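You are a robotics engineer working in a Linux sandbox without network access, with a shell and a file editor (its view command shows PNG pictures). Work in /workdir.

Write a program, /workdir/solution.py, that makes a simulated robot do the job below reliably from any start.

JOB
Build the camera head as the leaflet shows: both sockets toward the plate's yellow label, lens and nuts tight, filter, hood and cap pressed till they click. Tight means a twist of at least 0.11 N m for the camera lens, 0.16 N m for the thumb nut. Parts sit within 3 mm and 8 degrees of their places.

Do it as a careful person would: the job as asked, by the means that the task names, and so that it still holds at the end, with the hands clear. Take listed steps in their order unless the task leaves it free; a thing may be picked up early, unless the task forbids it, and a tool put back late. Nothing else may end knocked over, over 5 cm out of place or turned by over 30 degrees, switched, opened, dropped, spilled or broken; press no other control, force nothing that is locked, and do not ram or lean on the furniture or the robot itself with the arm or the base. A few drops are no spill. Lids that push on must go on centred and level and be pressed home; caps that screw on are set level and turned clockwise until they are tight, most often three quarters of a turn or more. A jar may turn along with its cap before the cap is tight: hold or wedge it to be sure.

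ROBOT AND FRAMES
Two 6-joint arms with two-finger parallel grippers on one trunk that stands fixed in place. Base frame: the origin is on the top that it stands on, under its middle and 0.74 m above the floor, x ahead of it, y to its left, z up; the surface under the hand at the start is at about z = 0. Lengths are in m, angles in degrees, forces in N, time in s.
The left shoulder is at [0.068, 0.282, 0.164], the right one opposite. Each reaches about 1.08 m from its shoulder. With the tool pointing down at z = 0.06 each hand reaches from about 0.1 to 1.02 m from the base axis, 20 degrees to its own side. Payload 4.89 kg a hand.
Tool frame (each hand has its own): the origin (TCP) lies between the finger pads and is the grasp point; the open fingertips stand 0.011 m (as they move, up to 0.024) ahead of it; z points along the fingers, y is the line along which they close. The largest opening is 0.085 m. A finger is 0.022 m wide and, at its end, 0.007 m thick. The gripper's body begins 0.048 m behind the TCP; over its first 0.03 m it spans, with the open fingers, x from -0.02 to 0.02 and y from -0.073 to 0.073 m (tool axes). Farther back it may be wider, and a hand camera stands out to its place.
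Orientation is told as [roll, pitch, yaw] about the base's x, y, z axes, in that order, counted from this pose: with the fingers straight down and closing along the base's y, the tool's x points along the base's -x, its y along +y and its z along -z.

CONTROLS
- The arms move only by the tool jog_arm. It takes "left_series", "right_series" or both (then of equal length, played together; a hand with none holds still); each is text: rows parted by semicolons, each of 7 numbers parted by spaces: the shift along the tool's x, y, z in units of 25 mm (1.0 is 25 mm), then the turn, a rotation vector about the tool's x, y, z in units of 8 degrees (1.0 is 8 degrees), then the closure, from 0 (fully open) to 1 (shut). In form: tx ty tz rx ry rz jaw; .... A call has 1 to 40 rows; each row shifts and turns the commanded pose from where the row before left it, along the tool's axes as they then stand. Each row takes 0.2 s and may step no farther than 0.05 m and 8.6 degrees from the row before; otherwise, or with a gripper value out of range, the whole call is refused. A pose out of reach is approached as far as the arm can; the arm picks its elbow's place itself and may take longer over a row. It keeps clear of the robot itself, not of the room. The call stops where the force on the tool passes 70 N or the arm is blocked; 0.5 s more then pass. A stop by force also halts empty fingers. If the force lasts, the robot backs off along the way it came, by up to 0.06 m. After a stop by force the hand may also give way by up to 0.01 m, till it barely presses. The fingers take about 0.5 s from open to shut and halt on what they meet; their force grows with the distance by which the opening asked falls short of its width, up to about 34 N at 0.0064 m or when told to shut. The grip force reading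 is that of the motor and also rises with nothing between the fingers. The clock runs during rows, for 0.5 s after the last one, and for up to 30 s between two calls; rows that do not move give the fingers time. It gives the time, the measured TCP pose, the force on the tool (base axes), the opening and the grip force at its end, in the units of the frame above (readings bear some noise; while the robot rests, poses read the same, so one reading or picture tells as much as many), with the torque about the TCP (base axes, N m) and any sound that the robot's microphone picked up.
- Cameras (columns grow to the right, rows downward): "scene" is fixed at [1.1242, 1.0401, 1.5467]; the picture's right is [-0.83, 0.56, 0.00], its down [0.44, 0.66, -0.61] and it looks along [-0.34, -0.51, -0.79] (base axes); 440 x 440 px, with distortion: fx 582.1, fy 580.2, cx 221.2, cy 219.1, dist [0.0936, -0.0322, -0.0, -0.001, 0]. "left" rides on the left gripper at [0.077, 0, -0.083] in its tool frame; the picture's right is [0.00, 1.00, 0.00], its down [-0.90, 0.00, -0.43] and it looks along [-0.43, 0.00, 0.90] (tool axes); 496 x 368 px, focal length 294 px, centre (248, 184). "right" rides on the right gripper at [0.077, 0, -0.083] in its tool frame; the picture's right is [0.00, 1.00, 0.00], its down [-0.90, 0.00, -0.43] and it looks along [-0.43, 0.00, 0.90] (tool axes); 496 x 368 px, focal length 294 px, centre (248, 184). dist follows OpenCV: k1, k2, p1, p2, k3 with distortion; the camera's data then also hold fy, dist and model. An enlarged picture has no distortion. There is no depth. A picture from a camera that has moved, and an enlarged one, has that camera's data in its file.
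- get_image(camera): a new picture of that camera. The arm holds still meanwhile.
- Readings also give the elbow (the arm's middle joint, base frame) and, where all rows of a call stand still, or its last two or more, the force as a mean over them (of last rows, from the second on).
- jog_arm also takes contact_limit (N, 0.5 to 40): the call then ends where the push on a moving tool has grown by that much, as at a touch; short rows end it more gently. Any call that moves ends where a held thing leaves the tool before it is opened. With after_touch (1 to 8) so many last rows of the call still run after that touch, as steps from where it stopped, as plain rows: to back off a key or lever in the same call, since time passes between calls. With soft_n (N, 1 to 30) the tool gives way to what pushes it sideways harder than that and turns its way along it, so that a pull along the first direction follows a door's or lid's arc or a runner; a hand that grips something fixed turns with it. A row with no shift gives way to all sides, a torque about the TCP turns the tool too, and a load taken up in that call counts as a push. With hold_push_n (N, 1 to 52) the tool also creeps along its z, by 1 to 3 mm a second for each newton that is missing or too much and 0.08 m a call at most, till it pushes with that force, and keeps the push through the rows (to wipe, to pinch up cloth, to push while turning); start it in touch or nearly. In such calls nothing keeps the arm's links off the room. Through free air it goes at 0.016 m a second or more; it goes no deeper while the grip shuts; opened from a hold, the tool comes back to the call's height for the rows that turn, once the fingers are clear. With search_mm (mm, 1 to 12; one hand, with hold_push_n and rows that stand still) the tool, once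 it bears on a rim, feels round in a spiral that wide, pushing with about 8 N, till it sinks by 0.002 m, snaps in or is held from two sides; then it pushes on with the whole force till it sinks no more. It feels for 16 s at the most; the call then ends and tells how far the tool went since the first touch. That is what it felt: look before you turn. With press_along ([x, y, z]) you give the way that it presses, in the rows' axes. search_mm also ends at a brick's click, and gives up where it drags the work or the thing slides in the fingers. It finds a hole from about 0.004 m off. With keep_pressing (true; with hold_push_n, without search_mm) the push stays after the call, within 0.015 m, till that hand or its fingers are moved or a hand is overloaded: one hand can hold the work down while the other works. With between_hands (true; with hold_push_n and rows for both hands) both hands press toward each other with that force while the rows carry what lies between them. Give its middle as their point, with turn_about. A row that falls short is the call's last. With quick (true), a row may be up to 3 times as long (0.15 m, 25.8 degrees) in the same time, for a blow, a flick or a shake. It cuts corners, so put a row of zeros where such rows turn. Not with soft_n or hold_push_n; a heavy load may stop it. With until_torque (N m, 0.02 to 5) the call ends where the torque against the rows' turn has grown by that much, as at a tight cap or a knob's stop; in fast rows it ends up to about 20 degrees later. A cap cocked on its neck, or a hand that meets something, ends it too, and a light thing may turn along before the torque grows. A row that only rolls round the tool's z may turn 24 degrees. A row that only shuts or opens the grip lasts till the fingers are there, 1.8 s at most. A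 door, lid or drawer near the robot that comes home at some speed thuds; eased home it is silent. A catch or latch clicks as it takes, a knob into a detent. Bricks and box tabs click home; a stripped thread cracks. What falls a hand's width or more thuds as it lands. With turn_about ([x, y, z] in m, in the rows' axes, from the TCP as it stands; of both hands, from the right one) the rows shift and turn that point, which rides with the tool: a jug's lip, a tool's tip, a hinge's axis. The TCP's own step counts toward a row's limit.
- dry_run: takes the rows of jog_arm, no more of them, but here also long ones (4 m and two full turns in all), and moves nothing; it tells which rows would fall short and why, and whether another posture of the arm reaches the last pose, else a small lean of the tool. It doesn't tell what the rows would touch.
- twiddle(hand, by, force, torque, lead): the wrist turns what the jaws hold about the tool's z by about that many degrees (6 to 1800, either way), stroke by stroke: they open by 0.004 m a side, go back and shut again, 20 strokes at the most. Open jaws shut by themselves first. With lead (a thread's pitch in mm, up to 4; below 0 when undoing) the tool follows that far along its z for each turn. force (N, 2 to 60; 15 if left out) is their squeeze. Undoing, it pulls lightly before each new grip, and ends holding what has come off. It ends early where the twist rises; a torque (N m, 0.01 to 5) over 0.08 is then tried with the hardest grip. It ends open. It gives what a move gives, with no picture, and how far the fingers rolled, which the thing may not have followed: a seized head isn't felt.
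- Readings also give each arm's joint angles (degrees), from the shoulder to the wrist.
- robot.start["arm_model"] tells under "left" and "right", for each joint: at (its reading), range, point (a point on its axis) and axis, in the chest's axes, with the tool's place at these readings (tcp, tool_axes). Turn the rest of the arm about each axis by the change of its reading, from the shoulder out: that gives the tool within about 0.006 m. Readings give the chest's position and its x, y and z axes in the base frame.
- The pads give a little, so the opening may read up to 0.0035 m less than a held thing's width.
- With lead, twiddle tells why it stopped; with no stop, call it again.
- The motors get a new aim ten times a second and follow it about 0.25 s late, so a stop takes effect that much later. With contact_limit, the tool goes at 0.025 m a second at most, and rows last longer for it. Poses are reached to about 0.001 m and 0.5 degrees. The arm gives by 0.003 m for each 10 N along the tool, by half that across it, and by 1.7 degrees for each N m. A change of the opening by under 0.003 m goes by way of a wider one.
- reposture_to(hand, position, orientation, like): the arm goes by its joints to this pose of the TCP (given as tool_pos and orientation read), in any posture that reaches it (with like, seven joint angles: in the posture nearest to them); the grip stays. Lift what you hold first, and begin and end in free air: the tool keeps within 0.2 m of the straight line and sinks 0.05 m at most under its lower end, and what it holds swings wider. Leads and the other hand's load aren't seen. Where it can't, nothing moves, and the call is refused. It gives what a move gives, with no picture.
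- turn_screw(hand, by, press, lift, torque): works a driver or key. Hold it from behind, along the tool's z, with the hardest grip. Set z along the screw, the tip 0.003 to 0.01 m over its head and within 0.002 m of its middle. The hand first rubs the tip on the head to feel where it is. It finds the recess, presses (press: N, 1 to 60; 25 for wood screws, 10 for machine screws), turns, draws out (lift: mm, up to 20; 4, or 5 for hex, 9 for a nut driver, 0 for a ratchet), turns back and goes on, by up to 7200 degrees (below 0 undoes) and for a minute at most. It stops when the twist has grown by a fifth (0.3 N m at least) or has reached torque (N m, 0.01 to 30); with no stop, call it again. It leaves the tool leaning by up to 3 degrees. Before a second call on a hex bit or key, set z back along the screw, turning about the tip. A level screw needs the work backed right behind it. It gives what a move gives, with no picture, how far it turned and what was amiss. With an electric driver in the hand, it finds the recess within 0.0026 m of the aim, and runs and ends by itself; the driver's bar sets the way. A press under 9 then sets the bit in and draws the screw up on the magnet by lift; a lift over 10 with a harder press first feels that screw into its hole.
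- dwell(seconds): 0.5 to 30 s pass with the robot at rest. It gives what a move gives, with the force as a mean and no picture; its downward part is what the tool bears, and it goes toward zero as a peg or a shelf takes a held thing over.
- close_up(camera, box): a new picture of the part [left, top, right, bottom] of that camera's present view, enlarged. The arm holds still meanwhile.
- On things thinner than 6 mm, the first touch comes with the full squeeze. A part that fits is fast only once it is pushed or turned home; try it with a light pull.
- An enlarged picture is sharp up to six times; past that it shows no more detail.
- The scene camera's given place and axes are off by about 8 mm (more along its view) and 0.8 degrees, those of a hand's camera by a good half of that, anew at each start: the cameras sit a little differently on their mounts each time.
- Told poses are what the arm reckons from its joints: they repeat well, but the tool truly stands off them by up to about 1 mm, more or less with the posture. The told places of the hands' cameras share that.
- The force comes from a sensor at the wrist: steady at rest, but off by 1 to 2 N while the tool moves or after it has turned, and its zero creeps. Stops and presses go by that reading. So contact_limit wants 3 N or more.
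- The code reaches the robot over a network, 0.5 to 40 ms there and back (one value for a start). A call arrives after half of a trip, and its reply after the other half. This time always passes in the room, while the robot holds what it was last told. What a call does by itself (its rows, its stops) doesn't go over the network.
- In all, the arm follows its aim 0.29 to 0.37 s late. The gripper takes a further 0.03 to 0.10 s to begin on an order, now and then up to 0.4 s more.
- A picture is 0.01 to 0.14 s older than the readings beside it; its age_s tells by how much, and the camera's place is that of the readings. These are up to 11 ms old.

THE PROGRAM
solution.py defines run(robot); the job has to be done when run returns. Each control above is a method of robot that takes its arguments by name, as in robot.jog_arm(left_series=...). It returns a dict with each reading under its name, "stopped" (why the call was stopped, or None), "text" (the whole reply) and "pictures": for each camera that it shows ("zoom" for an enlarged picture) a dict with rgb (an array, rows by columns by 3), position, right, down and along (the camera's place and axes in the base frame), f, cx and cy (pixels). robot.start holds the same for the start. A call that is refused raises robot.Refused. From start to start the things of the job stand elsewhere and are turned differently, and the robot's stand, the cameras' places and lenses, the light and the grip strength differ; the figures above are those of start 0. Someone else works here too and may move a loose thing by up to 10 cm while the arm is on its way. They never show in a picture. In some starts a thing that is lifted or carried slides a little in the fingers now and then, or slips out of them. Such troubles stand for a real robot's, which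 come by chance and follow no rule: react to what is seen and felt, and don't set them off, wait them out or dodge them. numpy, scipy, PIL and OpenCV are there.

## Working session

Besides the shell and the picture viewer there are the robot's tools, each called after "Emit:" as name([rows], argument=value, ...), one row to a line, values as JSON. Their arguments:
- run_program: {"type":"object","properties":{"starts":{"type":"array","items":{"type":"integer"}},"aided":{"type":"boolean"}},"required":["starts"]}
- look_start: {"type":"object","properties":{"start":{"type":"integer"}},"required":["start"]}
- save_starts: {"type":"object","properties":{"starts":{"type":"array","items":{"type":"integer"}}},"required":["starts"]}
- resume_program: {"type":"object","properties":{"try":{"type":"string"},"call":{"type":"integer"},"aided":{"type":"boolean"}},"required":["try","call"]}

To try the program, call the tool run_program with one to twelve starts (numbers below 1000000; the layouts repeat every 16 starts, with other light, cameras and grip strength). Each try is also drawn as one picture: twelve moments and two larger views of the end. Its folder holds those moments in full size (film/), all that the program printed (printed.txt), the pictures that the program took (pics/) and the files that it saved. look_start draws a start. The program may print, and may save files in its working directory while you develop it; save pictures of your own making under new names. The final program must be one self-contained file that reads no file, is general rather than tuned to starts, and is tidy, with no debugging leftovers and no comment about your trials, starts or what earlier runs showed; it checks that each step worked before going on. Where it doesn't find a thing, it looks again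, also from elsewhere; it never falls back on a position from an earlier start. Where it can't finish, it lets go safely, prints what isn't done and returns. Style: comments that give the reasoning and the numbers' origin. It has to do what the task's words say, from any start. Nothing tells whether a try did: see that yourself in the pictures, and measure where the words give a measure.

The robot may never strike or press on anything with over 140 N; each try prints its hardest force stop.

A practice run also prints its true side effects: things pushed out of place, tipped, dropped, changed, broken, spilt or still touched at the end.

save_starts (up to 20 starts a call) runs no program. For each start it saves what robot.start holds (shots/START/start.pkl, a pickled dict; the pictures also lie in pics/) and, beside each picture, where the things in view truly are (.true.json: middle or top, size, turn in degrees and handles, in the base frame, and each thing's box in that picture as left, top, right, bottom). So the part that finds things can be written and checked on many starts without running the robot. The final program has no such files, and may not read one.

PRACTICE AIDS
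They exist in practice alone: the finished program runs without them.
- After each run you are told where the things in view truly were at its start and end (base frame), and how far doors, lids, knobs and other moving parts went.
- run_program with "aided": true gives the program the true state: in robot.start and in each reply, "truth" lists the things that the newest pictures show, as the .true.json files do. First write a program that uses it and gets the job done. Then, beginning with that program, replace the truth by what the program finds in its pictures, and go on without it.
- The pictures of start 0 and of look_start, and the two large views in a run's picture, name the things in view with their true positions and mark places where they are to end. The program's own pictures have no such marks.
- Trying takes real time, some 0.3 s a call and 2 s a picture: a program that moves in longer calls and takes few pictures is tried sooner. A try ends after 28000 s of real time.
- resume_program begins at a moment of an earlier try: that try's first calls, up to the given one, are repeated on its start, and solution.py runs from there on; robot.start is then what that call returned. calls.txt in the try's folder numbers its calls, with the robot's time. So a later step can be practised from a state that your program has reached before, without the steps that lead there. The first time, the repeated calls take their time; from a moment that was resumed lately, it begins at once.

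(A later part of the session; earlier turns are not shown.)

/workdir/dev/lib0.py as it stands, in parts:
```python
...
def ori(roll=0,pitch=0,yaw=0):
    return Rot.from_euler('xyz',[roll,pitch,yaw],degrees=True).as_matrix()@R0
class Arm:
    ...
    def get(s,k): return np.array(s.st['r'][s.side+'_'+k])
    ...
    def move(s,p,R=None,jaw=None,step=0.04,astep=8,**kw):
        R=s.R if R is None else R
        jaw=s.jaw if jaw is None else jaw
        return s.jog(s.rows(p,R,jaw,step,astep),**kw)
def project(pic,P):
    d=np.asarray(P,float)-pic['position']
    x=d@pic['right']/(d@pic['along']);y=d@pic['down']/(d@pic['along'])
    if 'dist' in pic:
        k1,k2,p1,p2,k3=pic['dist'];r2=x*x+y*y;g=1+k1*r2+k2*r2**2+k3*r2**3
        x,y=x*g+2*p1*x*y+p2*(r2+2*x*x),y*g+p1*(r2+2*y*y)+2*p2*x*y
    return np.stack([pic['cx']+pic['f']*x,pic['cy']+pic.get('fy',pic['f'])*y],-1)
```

Emit:
run_program(starts=[14], aided=true)

```text
start 14: the program ran to its end; ended at 6 s after 16 calls; force stops 0; side effects: none; picture: runs/004_start14/film.png
truly, at the start (base frame, m): head plate middle [0.512, 0.097, 0.065], turned 81.0 degrees; inspection camera middle [0.484, -0.042, 0.024], turned 99.0 degrees; line laser middle [0.57, 0.227, 0.023], turned 114.0 degrees; line laser middle [0.516, 0.238, 0.023], turned 60.0 degrees; spacer tube middle [0.4, -0.225, 0.05], turned 90.0 degrees; spacer tube middle [0.4, -0.17, 0.05], turned 90.0 degrees; spacer tube middle [0.4, -0.115, 0.05], turned 90.0 degrees; ring light middle [0.413, 0.318, 0.009], turned 91.0 degrees; diffuser ring middle [0.41, 0.508, 0.005], turned 108.0 degrees; camera lens middle [0.493, -0.128, 0.023], turned 101.0 degrees; lens filter middle [0.477, -0.227, 0.008], turned 91.0 degrees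; lens hood middle [0.632, -0.233, 0.016], turned 115.0 degrees; lens cap middle [0.604, -0.127, 0.006], turned 71.0 degrees; thumb nut middle [0.539, 0.4, 0.007], turned 60.0 degrees; thumb nut middle [0.65, 0.322, 0.007], turned 93.0 degrees; thumb nut middle [0.587, 0.35, 0.007], turned 91.0 degrees
truly, at the end (base frame, m): head plate middle [0.512, 0.097, 0.065], turned 81.0 degrees; inspection camera middle [0.484, -0.042, 0.024], turned 99.0 degrees; line laser middle [0.57, 0.227, 0.023], turned 114.0 degrees; line laser middle [0.516, 0.238, 0.023], turned 60.0 degrees; spacer tube middle [0.4, -0.225, 0.05], turned 90.0 degrees; spacer tube middle [0.4, -0.17, 0.05], turned 90.0 degrees; spacer tube middle [0.4, -0.115, 0.05], turned 90.0 degrees; ring light middle [0.413, 0.318, 0.009], turned 91.0 degrees; diffuser ring middle [0.41, 0.508, 0.005], turned 108.0 degrees; camera lens middle [0.493, -0.128, 0.023], turned 101.0 degrees; lens filter middle [0.477, -0.227, 0.008], turned 91.0 degrees; lens hood middle [0.632, -0.233, 0.016], turned 115.0 degrees; lens cap middle [0.604, -0.127, 0.006], turned 71.0 degrees; thumb nut middle [0.539, 0.4, 0.007], turned 60.0 degrees; thumb nut middle [0.65, 0.322, 0.007], turned 93.0 degrees; thumb nut middle [0.587, 0.35, 0.007], turned 91.0 degrees
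t': 0, 'foot_top_z': [0.0, 0.046]}, {'name': 'spacer tube', 'centre': [0.4, -0.225, 0.05], 'size': [0.016, 0.016, 0.083], 'yaw': 90.0, 'tilt': 0, 'foot_top_z': [0.008, 0.091]}, {'name': 'spacer tube', 'centre': [0.4, -0.17, 0.05], 'size': [0.016, 0.016, 0.083], 'yaw': 90.0, 'tilt': 0, 'foot_top_z': [0.008, 0.091]}, {'name': 'spacer tube', 'centre': [0.4, -0.115, 0.05], 'size': [0.016, 0.016, 0.083], 'yaw': 90.0, 'tilt': 0, 'foot_top_z': [0.008, 0.091]}, {'name': 'ring light', 'centre': [0.413, 0.318, 0.009], 'size': [0.128, 0.146, 0.018], 'yaw': 91.0, 'tilt': 0, 'foot_top_z': [0.0, 0.018]}, {'name': 'diffuser ring', 'centre': [0.41, 0.508, 0.005], 'size': [0.128, 0.126, 0.009], 'yaw': 108.0, 'tilt': 0, 'foot_top_z': [0.0, 0.009]}, {'name': 'camera lens', 'centre': [0.493, -0.128, 0.023], 'size': [0.036, 0.036, 0.045], 'yaw': 101.0, 'tilt': 0, 'foot_top_z': [0.0, 0.045]}, {'name': 'lens filter', 'centre': [0.477, -0.227, 0.008], 'size': [0.039, 0.039, 0.016], 'yaw': 91.0, 'tilt': 0, 'foot_top_z': [0.0, 0.016]}, {'name': 'lens hood', 'centre': [0.632, -0.233, 0.016], 'size': [0.043, 0.043, 0.032], 'yaw': 115.0, 'tilt': 0, 'foot_top_z': [0.0, 0.032]}, {'name': 'lens cap', 'centre': [0.604, -0.127, 0.006], 'size': [0.051, 0.051, 0.012], 'yaw': 71.0, 'tilt': 0, 'foot_top_z': [0.0, 0.012]}, {'name': 'thumb nut', 'centre': [0.539, 0.4, 0.007], 'size': [0.025, 0.025, 0.014], 'yaw': 60.0, 'tilt': 0, 'foot_top_z': [0.0, 0.014]}, {'name': 'thumb nut', 'centre': [0.65, 0.322, 0.007], 'size': [0.025, 0.025, 0.014], 'yaw': 93.0, 'tilt': 0, 'foot_top_z': [0.0, 0.014]}, {'name': 'thumb nut', 'centre': [0.587, 0.35, 0.007], 'size': [0.025, 0.025, 0.014], 'yaw': 91.0, 'tilt': 0, 'foot_top_z': [0.0, 0.014]}]
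t: 5.5
left_tool_pos: [0.4499, 0.6, 0.35]
left_orientation: [0.0, 0.0, 0.1]
left_ft_force: [0.1, -0.2, 0.3]
left_torque: [0.02, 0.0, -0.01]
left_opening: 0.0851
left_finger_force: 0.0
left_joint angles: [-43.0, -11.4, 0.0, 99.8, 88.4, 90.0, -42.9]
left_elbow: [0.003, 0.358, 0.5809]
right_tool_pos: [0.3499, -0.5497, 0.3498]
right_orientation: [0.1, -0.2, 0.0]
right_ft_force: [0.0, 0.2, -0.3]
right_torque: [-0.02, 0.01, 0.01]
right_opening: 0.0851
right_finger_force: 0.0
right_joint angles: [-49.2, -28.2, 0.0, 110.4, 82.2, 89.8, -49.2]
right_elbow: [-0.066, -0.2631, 0.5392]
right joints allow a turn about the tool's z of: [220.0, -120.0]
chest position: [0.0001, 0.0, 0.1639]
chest axes: [[1.0, -0.0001, 0.0], [0.0001, 1.0, 0.0], [0.0, 0.0, 1.0]]
[148.6150644  143.32164995]
```

```bash
cd /workdir; head -c 2500 runs/004_start14/printed.txt; ls runs/004_start14/pics | tr '\n' ' '; cat > dev/mont.py <<'E'
import sys,glob
from PIL import Image, ImageDraw
cols=int(sys.argv[1]); sc=float(sys.argv[2])
fs=sys.argv[3:]
ims=[Image.open(f).convert('RGB') for f in fs]
ims=[i.resize((int(i.width*sc),int(i.height*sc)),Image.LANCZOS) for i in ims]
w=max(i.width for i in ims);h=max(i.height for i in ims)
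W=Image.new('RGB',(w*cols,h*((len(ims)+cols-1)//cols)))
d=ImageDraw.Draw(W)
for k,i in enumerate(ims):
    W.paste(i,((k%cols)*w,(k//cols)*h)); d.text(((k%cols)*w+3,(k//cols)*h+3),fs[k].split('/')[-1][:-4],fill=(255,255,0))
W.save('/workdir/dev/m.png')
E
python3 dev/mont.py 4 1 $(ls runs/004_start14/pics/*zoom.png | tail -12)
```

```text
t: 2.5
left_tool_pos: [0.4497, 0.6004, 0.3502]
left_orientation: [-0.1, -0.1, 0.0]
left_ft_force: [0.3, 0.2, -0.2]
left_torque: [-0.03, 0.05, 0.01]
left_opening: 0.0851
left_finger_force: 0.0
left_joint angles: [-43.1, -11.4, 0.0, 99.7, 88.3, 89.8, -43.1]
left_elbow: [0.003, 0.358, 0.5809]
right_tool_pos: [0.5377, -0.1612, 0.2408]
right_orientation: [0.0, -0.1, 0.0]
right_ft_force: [0.2, 0.2, 0.0]
right_torque: [-0.04, 0.03, 0.0]
right_opening: 0.0851
right_finger_force: 0.1
right_joint angles: [14.2, 6.5, 0.0, 98.8, 105.4, 90.0, 14.2]
right_elbow: [0.1051, -0.4009, 0.5861]
left joints allow a turn about the tool's z of: [130.0, -210.0]
chest position: [0.0001, 0.0, 0.1639]
chest axes: [[1.0, 0.0001, 0.0], [-0.0001, 1.0, 0.0], [0.0, 0.0, 1.0]]
dict_keys(['stopped', 'text', 't', 'left_tool_pos', 'left_orientation', 'left_ft_force', 'left_torque', 'left_opening', 'left_finger_force', 'left_joint angles', 'left_elbow', 'right_tool_pos', 'right_orientation', 'right_ft_force', 'right_torque', 'right_opening', 'right_finger_force', 'right_joint angles', 'right_elbow', "left joints allow a turn about the tool's z of", 'chest position', 'chest axes', 'truth', 'pictures'])
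dict_keys([])
[{'name': 'head plate', 'centre': [0.512, 0.097, 0.065], 'size': [0.16, 0.16, 0.131], 'yaw': 81.0, 'tilt': 0, 'foot_top_z': [0.0, 0.131]}, {'name': 'inspection camera', 'centre': [0.484, -0.042, 0.024], 'size': [0.044, 0.058, 0.048], 'yaw': 99.0, 'tilt': 0, 'foot_top_z': [0.0, 0.048]}, {'name': 'line laser', 'centre': [0.57, 0.227, 0.023], 'size': [0.015, 0.015, 0.046], 'yaw': 114.0, 'tilt': 0, 'foot_top_z': [0.0, 0.046]}, {'name': 'line laser', 'centre': [0.516, 0.238, 0.023], 'size': [0.015, 0.015, 0.046], 'yaw': 60.0, 'tilt': 0, 'foot_top_z': [0.0, 0.046]}, {'name': 'spacer tube', 'centre': [0.4, -0.225, 0.05], 'size': [0.016, 0.016, 0.083], 'yaw': 90.0, 'tilt': 0, 'foot_top_z': [0.008, 0.091]}, {'name': 'spacer tube', 'centre': [0.4, -0.17, 0.05], 'size': [0.016, 0.016, 0.083], 'yaw': 90.0, 'tilt': 0, 'foot_top_z': [0.008, 0.091]}, {'name': 'spacer tube', 'centre': [0.4, -0.115, 0.05], 'size': [0.016, 0.016, 0.083], 'yaw': 90.0, 'tilt': 0, 'foot_top_z': [0.008, 0.091]}, {'name': 'ring light', 'centre': [0.413, 0.318, 0.009], 'size': [0.128, 0.146, 0.018], 'yaw': 91.0, 'tilt': 0, 'foot_top_z': [0.0, 0.018]}, {'name': 'diffuser ring', 'centre': [0.41, 0.508, 0.005], 'size': [0.128, 0.126, 0.009], 'yaw': 108.0, 'tilt': 0, 'foot_top_z': [0.0, 0.009]}, {'name': 'camera lens', 'centre000_left.json 000_left.png 000_right.json 000_right.png 000_scene.json 000_scene.png 004_scene.json 004_scene.png 005_zoom.json 005_zoom.png 006_zoom.json 006_zoom.png 007_zoom.json 007_zoom.png 008_zoom.json 008_zoom.png 009_zoom.json 009_zoom.png 010_zoom.json 010_zoom.png 011_zoom.json 011_zoom.png 012_zoom.json 012_zoom.png 013_zoom.json 013_zoom.png 014_zoom.json 014_zoom.png 015_zoom.json 015_zoom.png 016_zoom.json 016_zoom.png 017_zoom.json 017_zoom.png 
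```

View /workdir/dev/m.png

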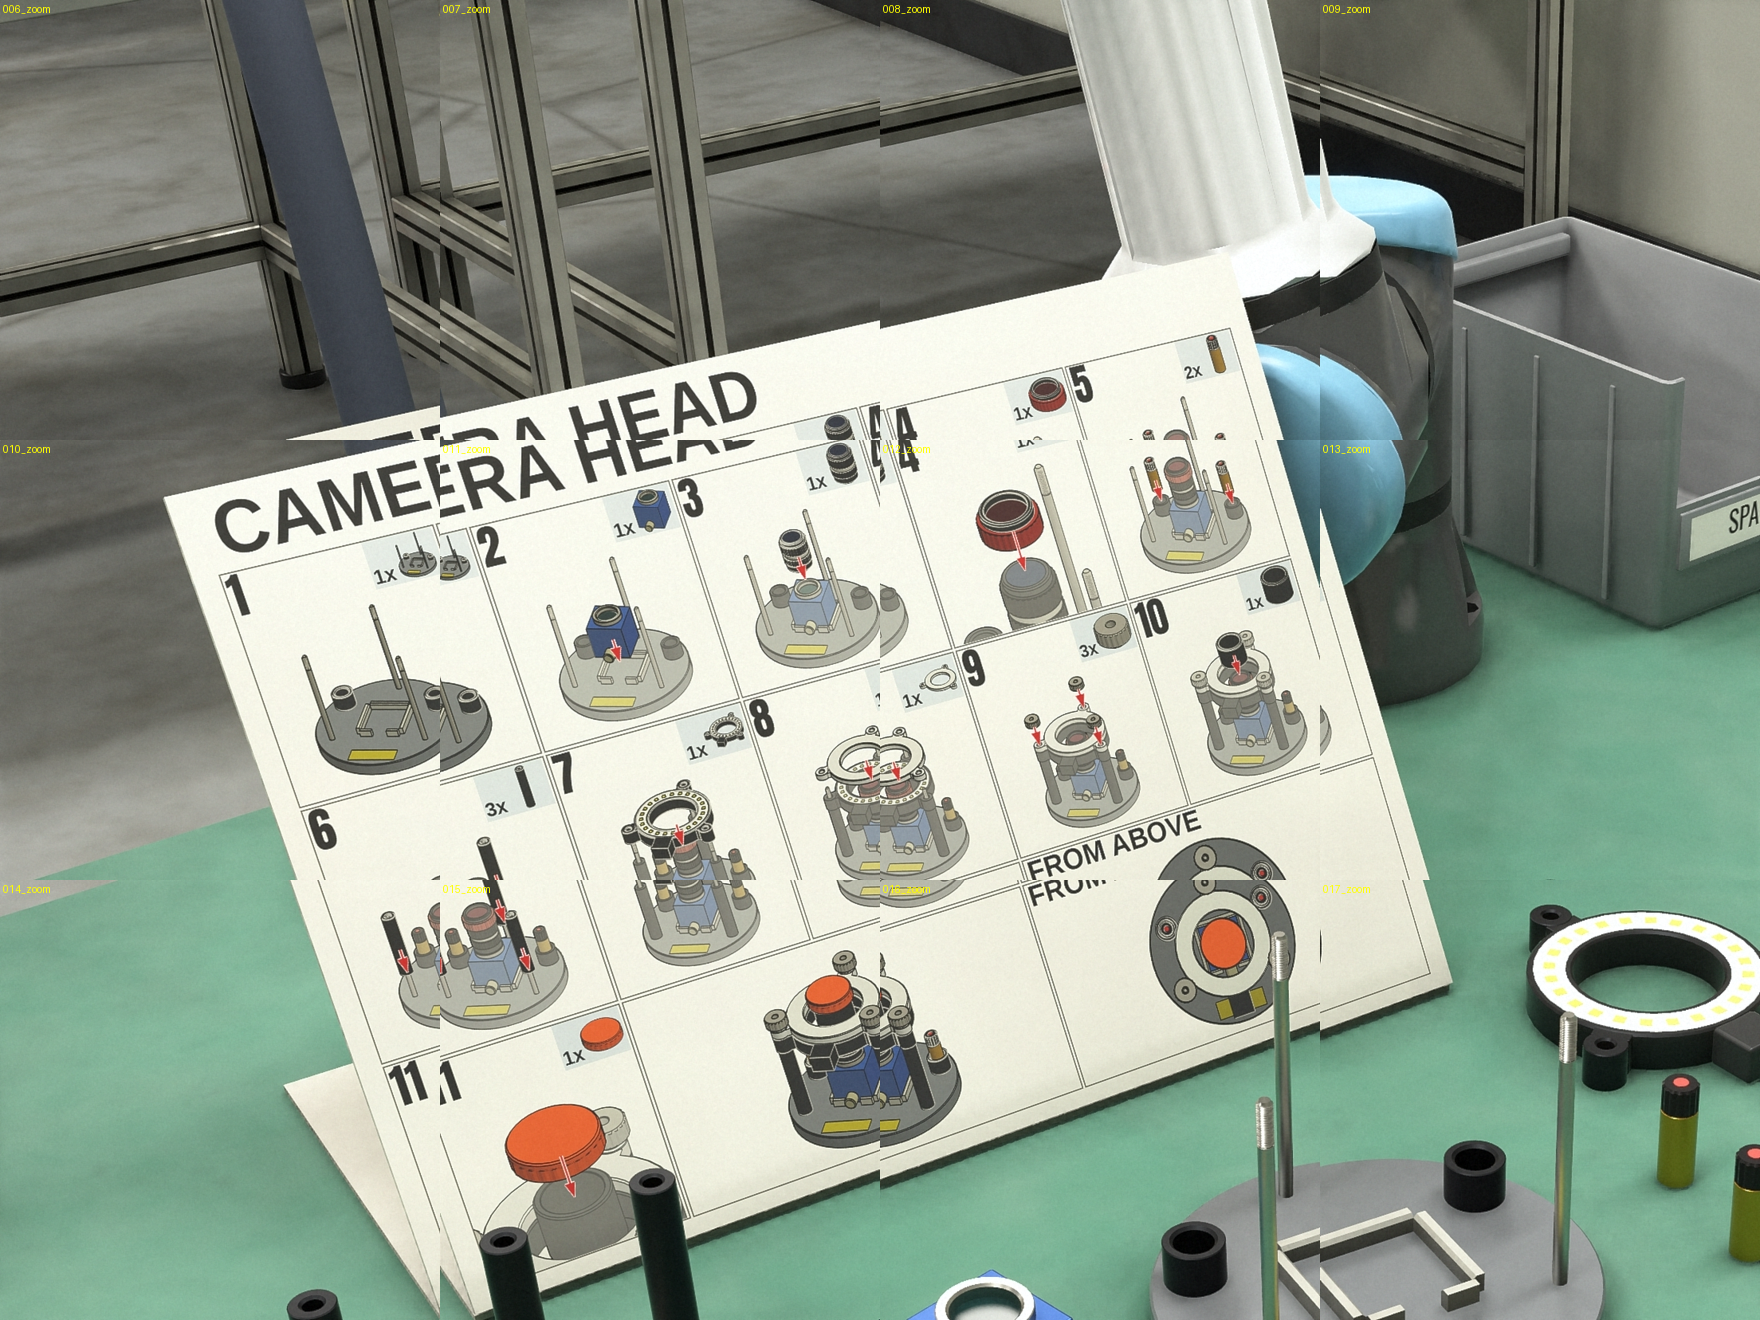

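```bash
cd /workdir; cat >> dev/lib0.py <<'E'
CAM_P=np.array([0.077,0,-0.083])
a_=np.radians(25.5)
CAM_R=np.array([[0,1,0],[-np.cos(a_),0,-np.sin(a_)],[-np.sin(a_),0,np.cos(a_)]]).T
def campic(arm):
    Rc=arm.R@CAM_R
    return dict(position=arm.p+arm.R@CAM_P,right=Rc[:,0],down=Rc[:,1],along=Rc[:,2],f=293.6,cx=248.,cy=184.)
def zoom(arm,P,z):
    u,v=project(campic(arm),P)
    w,h=248/z,184/z
    u=min(max(u,w),496-w);v=min(max(v,h),368-h)
    return arm.robot.close_up(camera=arm.side,box=[int(round(u-w)),int(round(v-h)),int(round(u+w)),int(round(v+h))])['pictures']['zoom']
def view(arm,T,R,d,off=0.):
    # put T at distance d on the ray that lies `off` degrees above the camera's axis
    ray=R@CAM_R@np.array([0,-np.sin(np.radians(off)),np.cos(np.radians(off))])
    return arm.move(np.array(T)-d*ray-R@CAM_P,R)
def things(r,name): return [t for t in r['truth'] if t['name']==name]
E
cat dev/lib0.py > solution.py; cat >> solution.py <<'E'
def run(robot):
    st={'r':robot.start}
    L=Arm(robot,'left',st);Rr=Arm(robot,'right',st)
    S=robot.start
    Rr.move([0.45,-0.35,0.3],ori())
    P=np.array(things(S,'head plate')[0]['centre']);P[2]=0.02
    for yaw,pitch,off,d in [(0,0,15,0.26),(-60,0,15,0.26),(-120,0,10,0.28),(60,0,15,0.26),(120,0,10,0.28),(0,0,-5,0.30),(0,-25,0,0.33),(-70,-30,0,0.33)]:
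        R=ori(0,pitch,yaw)
        view(L,P,R,d,off)
        robot.dwell(seconds=0.5)
        print(yaw,pitch,L.p,L.get('orientation'))
        zoom(L,P+[0,0,0.01],1.7)
        zoom(L,P,4)
        if pitch<0: zoom(L,P+[0,0,0.05],1.6)
    L.move([0.5,0.3,0.25],ori())
    for nm,z in [('ring light',1.7),('diffuser ring',1.7),('thumb nut',6),('line laser',4)]:
        T=np.array(things(S,nm)[0]['centre'])
        for pitch,yaw,off,d in [(0,0,20,0.22),(-35,-30,0,0.22)]:
            p=L.p;p[2]=max(p[2],0.2);L.move(p)
            if nm=='line laser' and pitch<0: yaw=-90
            if nm!='thumb nut' and nm!='line laser' and pitch<0: yaw=90 if nm=='diffuser ring' else -90;
            view(L,T,ori(0,pitch,yaw),d,off);robot.dwell(seconds=0.5)
            zoom(L,T,z)
    p=L.p;p[2]=0.25;L.move(p)
    L.move([0.45,0.5,0.3],ori())
    for nm,z in [('inspection camera',3.5),('camera lens',4),('lens filter',5),('lens hood',4),('lens cap',4),('spacer tube',2.5)]:
        T=np.array(things(S,nm)[0]['centre'])
        for pitch,yaw,off,d in [(0,0,20,0.22),(-30,90,0,0.26)]:
            p=Rr.p;p[2]=max(p[2],0.2);Rr.move(p)
            view(Rr,T,ori(0,pitch,yaw),d,off);robot.dwell(seconds=0.5)
            zoom(Rr,T,z)
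    Rr.move([0.5,-0.2,0.25],ori())
    robot.get_image(camera='right')
    Rr.move(Rr.p,jaw=1);robot.dwell(seconds=1)
    robot.get_image(camera='right')
E
```

```text
(no output)
```

Emit:
run_program(starts=[14], aided=true)

```text
start 14: the program ran to its end; ended at 143 s after 123 calls; force stops 0; side effects: none; picture: runs/005_start14/film.png
truly, at the start (base frame, m): head plate middle [0.512, 0.097, 0.065], turned 81.0 degrees; inspection camera middle [0.484, -0.042, 0.024], turned 99.0 degrees; line laser middle [0.57, 0.227, 0.023], turned 114.0 degrees; line laser middle [0.516, 0.238, 0.023], turned 60.0 degrees; spacer tube middle [0.4, -0.225, 0.05], turned 90.0 degrees; spacer tube middle [0.4, -0.17, 0.05], turned 90.0 degrees; spacer tube middle [0.4, -0.115, 0.05], turned 90.0 degrees; ring light middle [0.413, 0.318, 0.009], turned 91.0 degrees; diffuser ring middle [0.41, 0.508, 0.005], turned 108.0 degrees; camera lens middle [0.493, -0.128, 0.023], turned 101.0 degrees; lens filter middle [0.477, -0.227, 0.008], turned 91.0 degrees; lens hood middle [0.632, -0.233, 0.016], turned 115.0 degrees; lens cap middle [0.604, -0.127, 0.006], turned 71.0 degrees; thumb nut middle [0.539, 0.4, 0.007], turned 60.0 degrees; thumb nut middle [0.65, 0.322, 0.007], turned 93.0 degrees; thumb nut middle [0.587, 0.35, 0.007], turned 91.0 degrees
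truly, at the end (base frame, m): head plate middle [0.512, 0.097, 0.065], turned 81.0 degrees; inspection camera middle [0.484, -0.042, 0.024], turned 99.0 degrees; line laser middle [0.57, 0.227, 0.023], turned 114.0 degrees; line laser middle [0.516, 0.238, 0.023], turned 60.0 degrees; spacer tube middle [0.4, -0.225, 0.05], turned 90.0 degrees; spacer tube middle [0.4, -0.17, 0.05], turned 90.0 degrees; spacer tube middle [0.4, -0.115, 0.05], turned 90.0 degrees; ring light middle [0.413, 0.318, 0.009], turned 91.0 degrees; diffuser ring middle [0.41, 0.508, 0.005], turned 108.0 degrees; camera lens middle [0.493, -0.128, 0.023], turned 101.0 degrees; lens filter middle [0.477, -0.227, 0.008], turned 91.0 degrees; lens hood middle [0.632, -0.233, 0.016], turned 115.0 degrees; lens cap middle [0.604, -0.127, 0.006], turned 71.0 degrees; thumb nut middle [0.539, 0.4, 0.007], turned 60.0 degrees; thumb nut middle [0.65, 0.322, 0.007], turned 93.0 degrees; thumb nut middle [0.587, 0.35, 0.007], turned 91.0 degrees
0 0 [0.5413 0.0967 0.1927] [0.2 0.  0.1]
-60 0 [0.5269 0.0718 0.1926] [  0.1   0.  -60. ]
-120 0 [0.5106 0.0954 0.2064] [   0.2   -0.2 -120. ]
60 0 [0.5273 0.1224 0.1936] [ 0.1  0.  60.1]
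120 0 [0.5103 0.0995 0.2072] [-1.0e-01 -1.0e-01  1.2e+02]
0 0 [0.4374 0.0967 0.1947] [-0.3 -0.1 -0.3]
0 -25 [0.3619 0.0966 0.1883] [  0.1 -24.9   0.3]
-70 -30 [0.456  0.251  0.1732] [  0.  -30.4 -70. ]
```

```bash
cd /workdir; python3 dev/mont.py 4 1 $(ls runs/005_start14/pics/*zoom.png | head -18 | sed -n '1,4p;11,18p'); cp dev/m.png dev/m1.png;  python3 dev/mont.py 4 1 $(ls runs/005_start14/pics/*zoom.png | tail -20 | head -8); cp dev/m.png dev/m2.png; python3 dev/mont.py 4 1 $(ls runs/005_start14/pics/*zoom.png | tail -12) $(ls runs/005_start14/pics/*right.png | tail -2)
```

```text
(no output)
```

View /workdir/dev/m1.png

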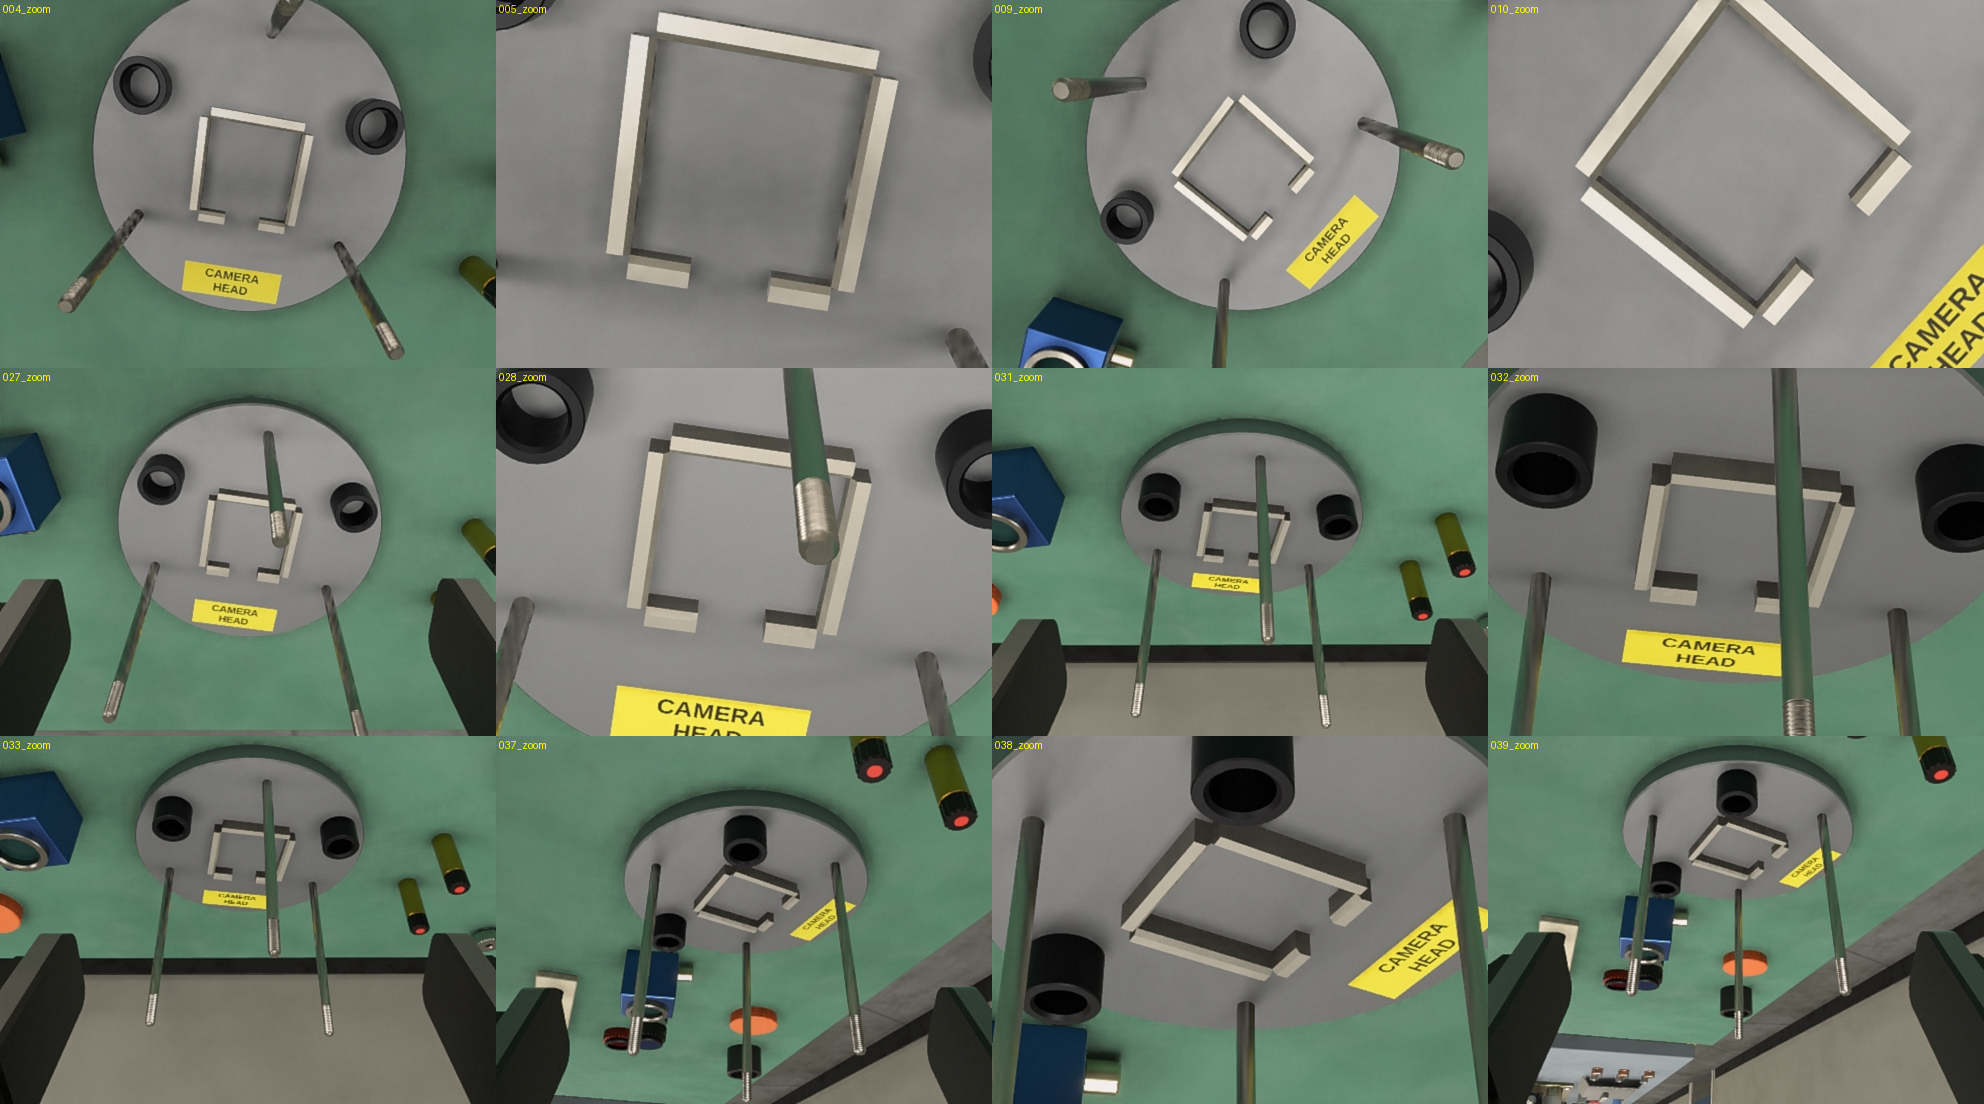

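View /workdir/dev/m2.png

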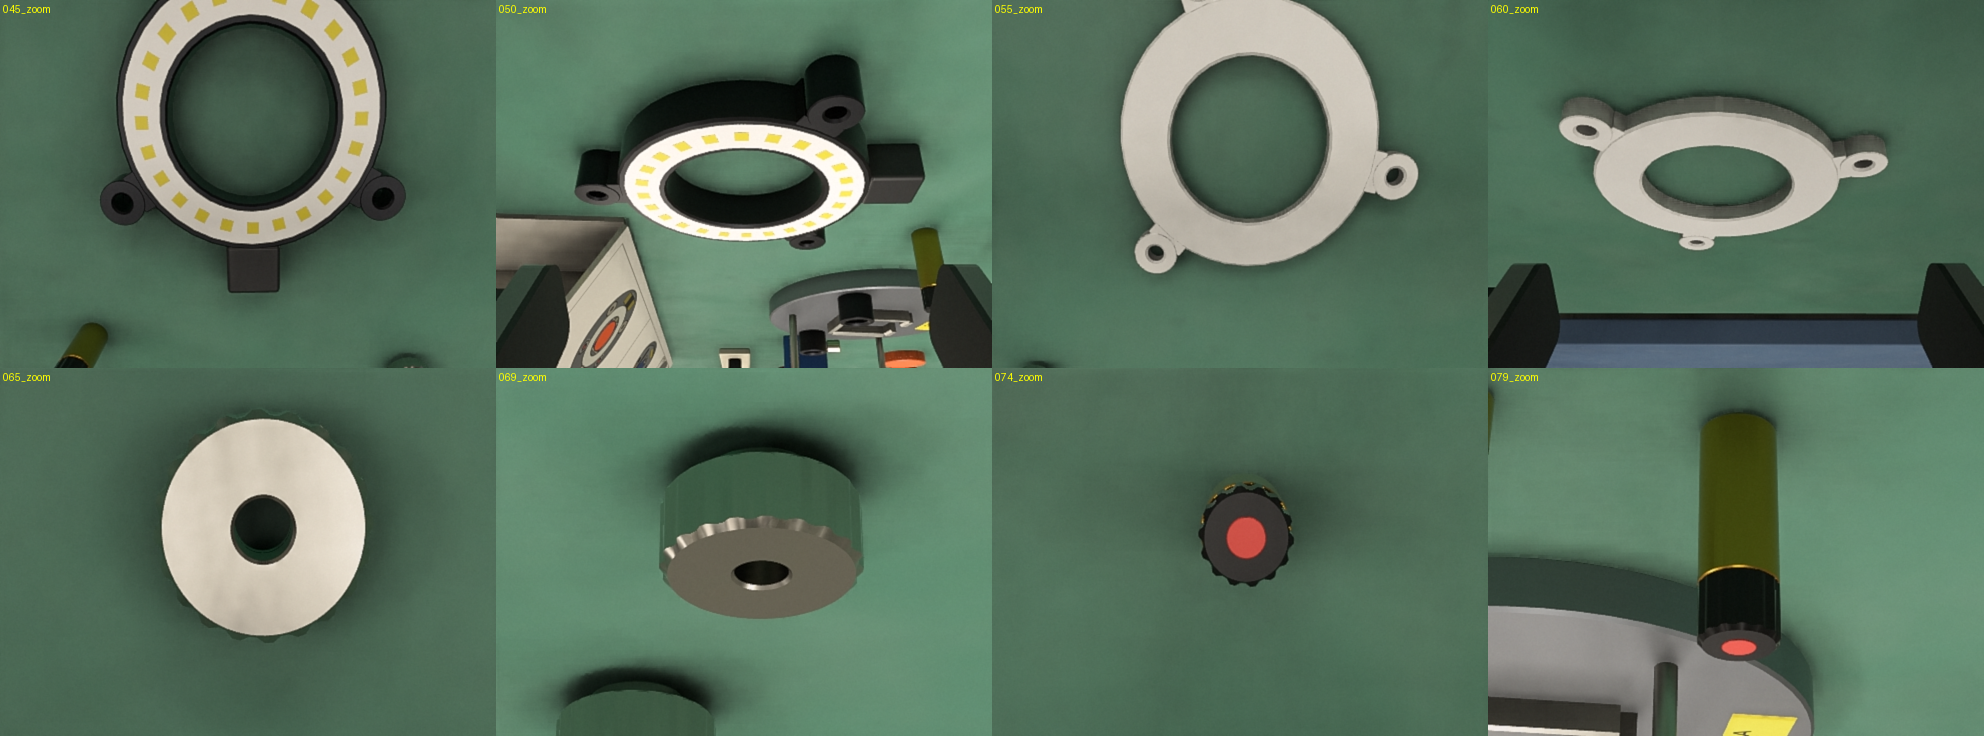

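View /workdir/dev/m.png

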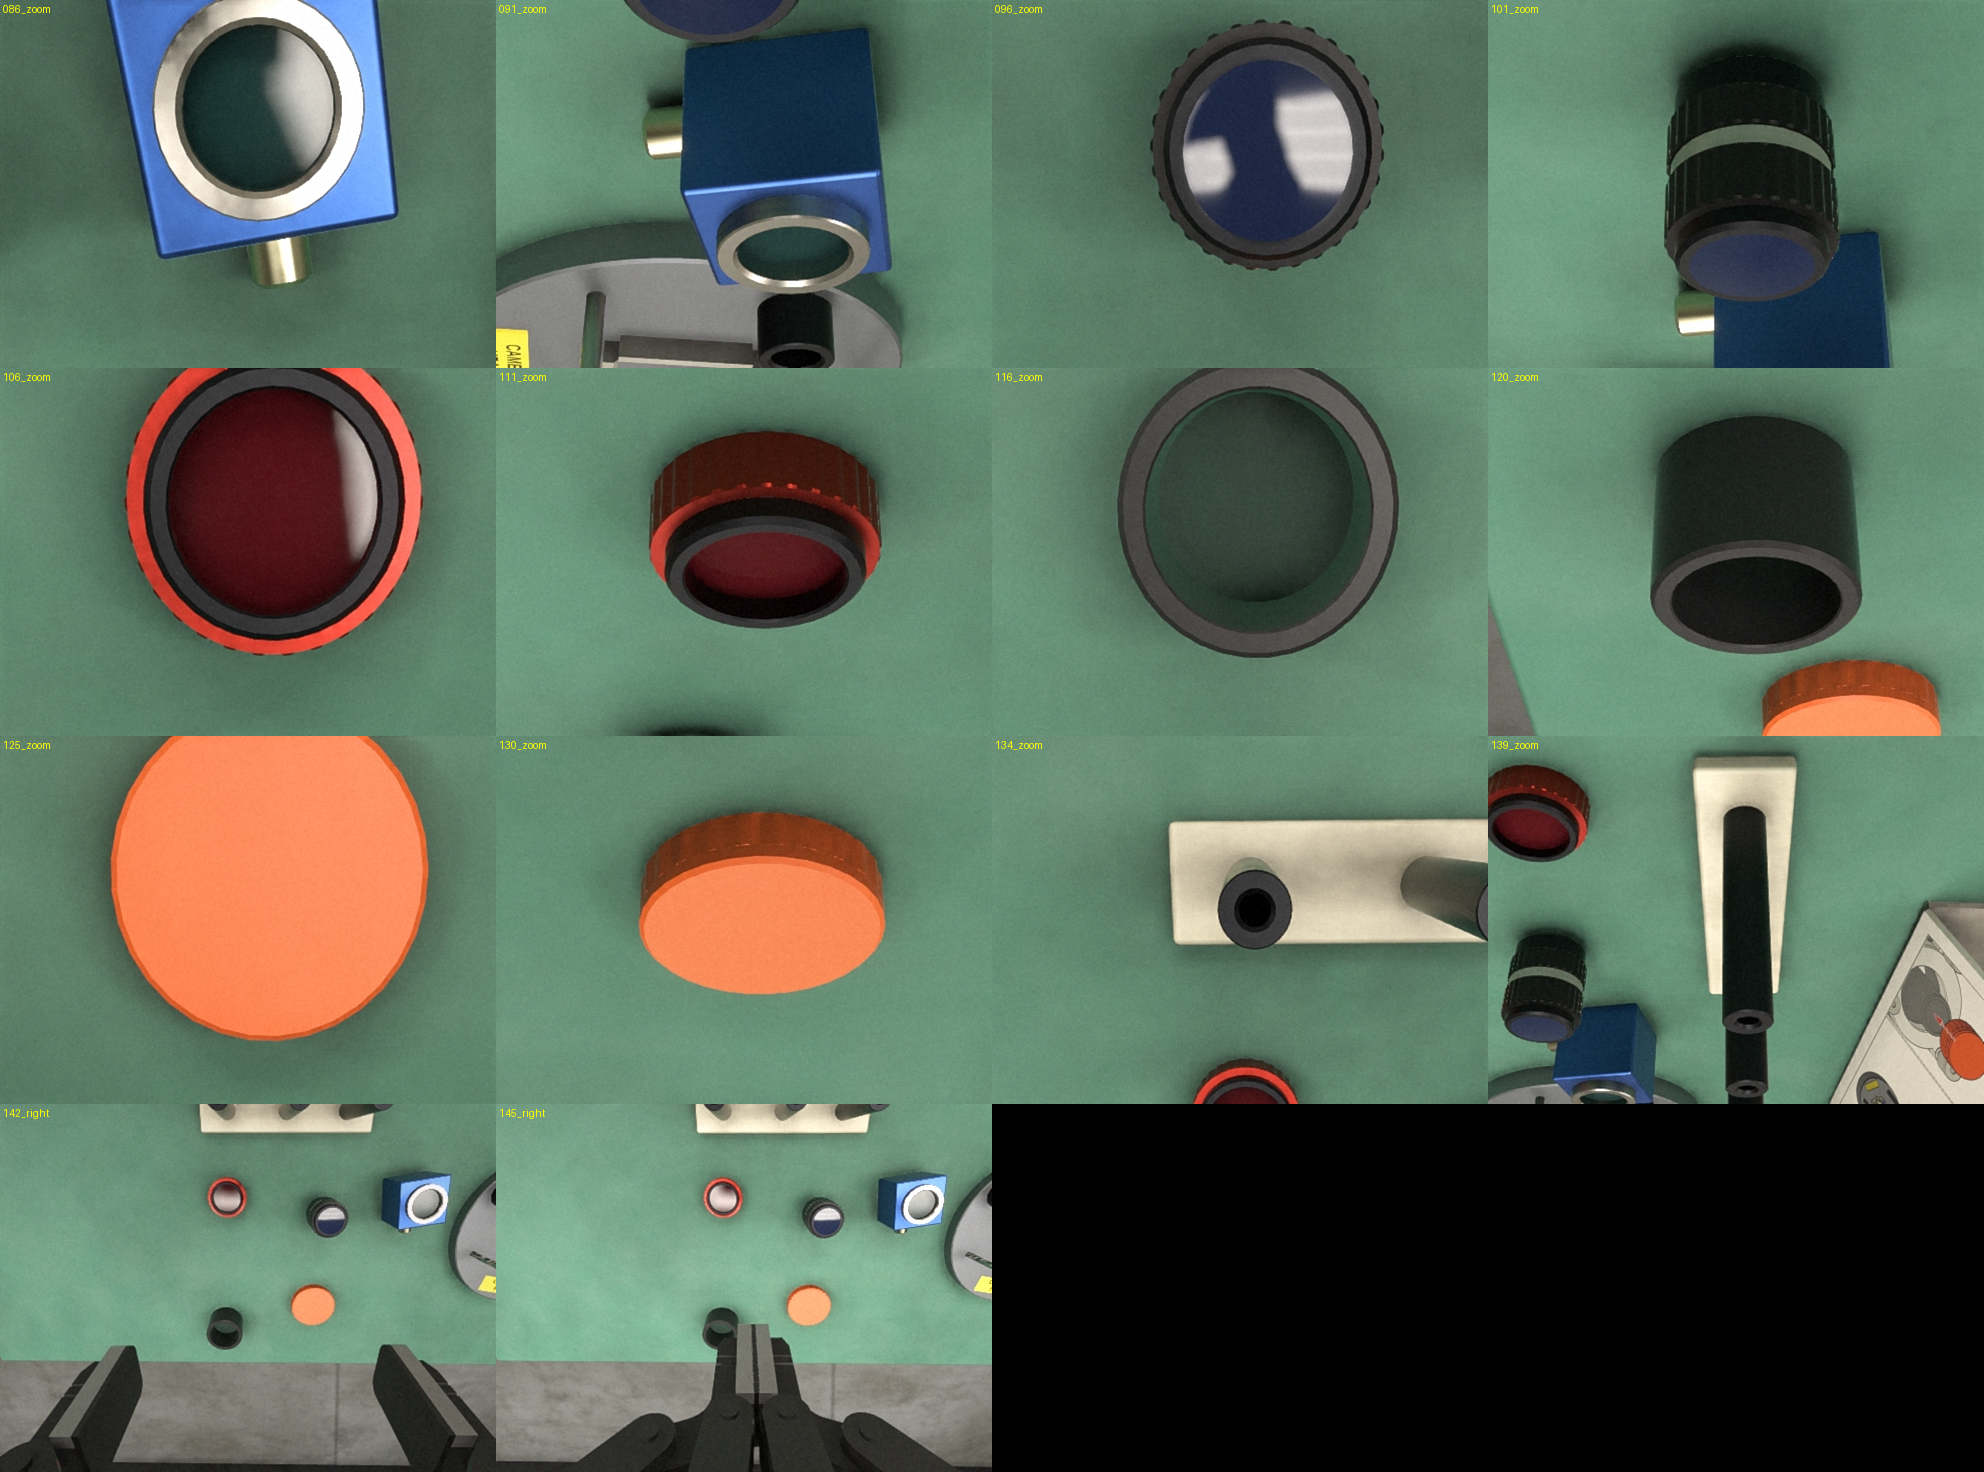

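```bash
cd /workdir; python3 dev/mont.py 6 0.62 $(for s in 1 2 3 4 5 6 7 8 9 10 11 13; do echo shots/$s/pics/000_right.png shots/$s/pics/000_left.png; done)
```

```text
(no output)
```

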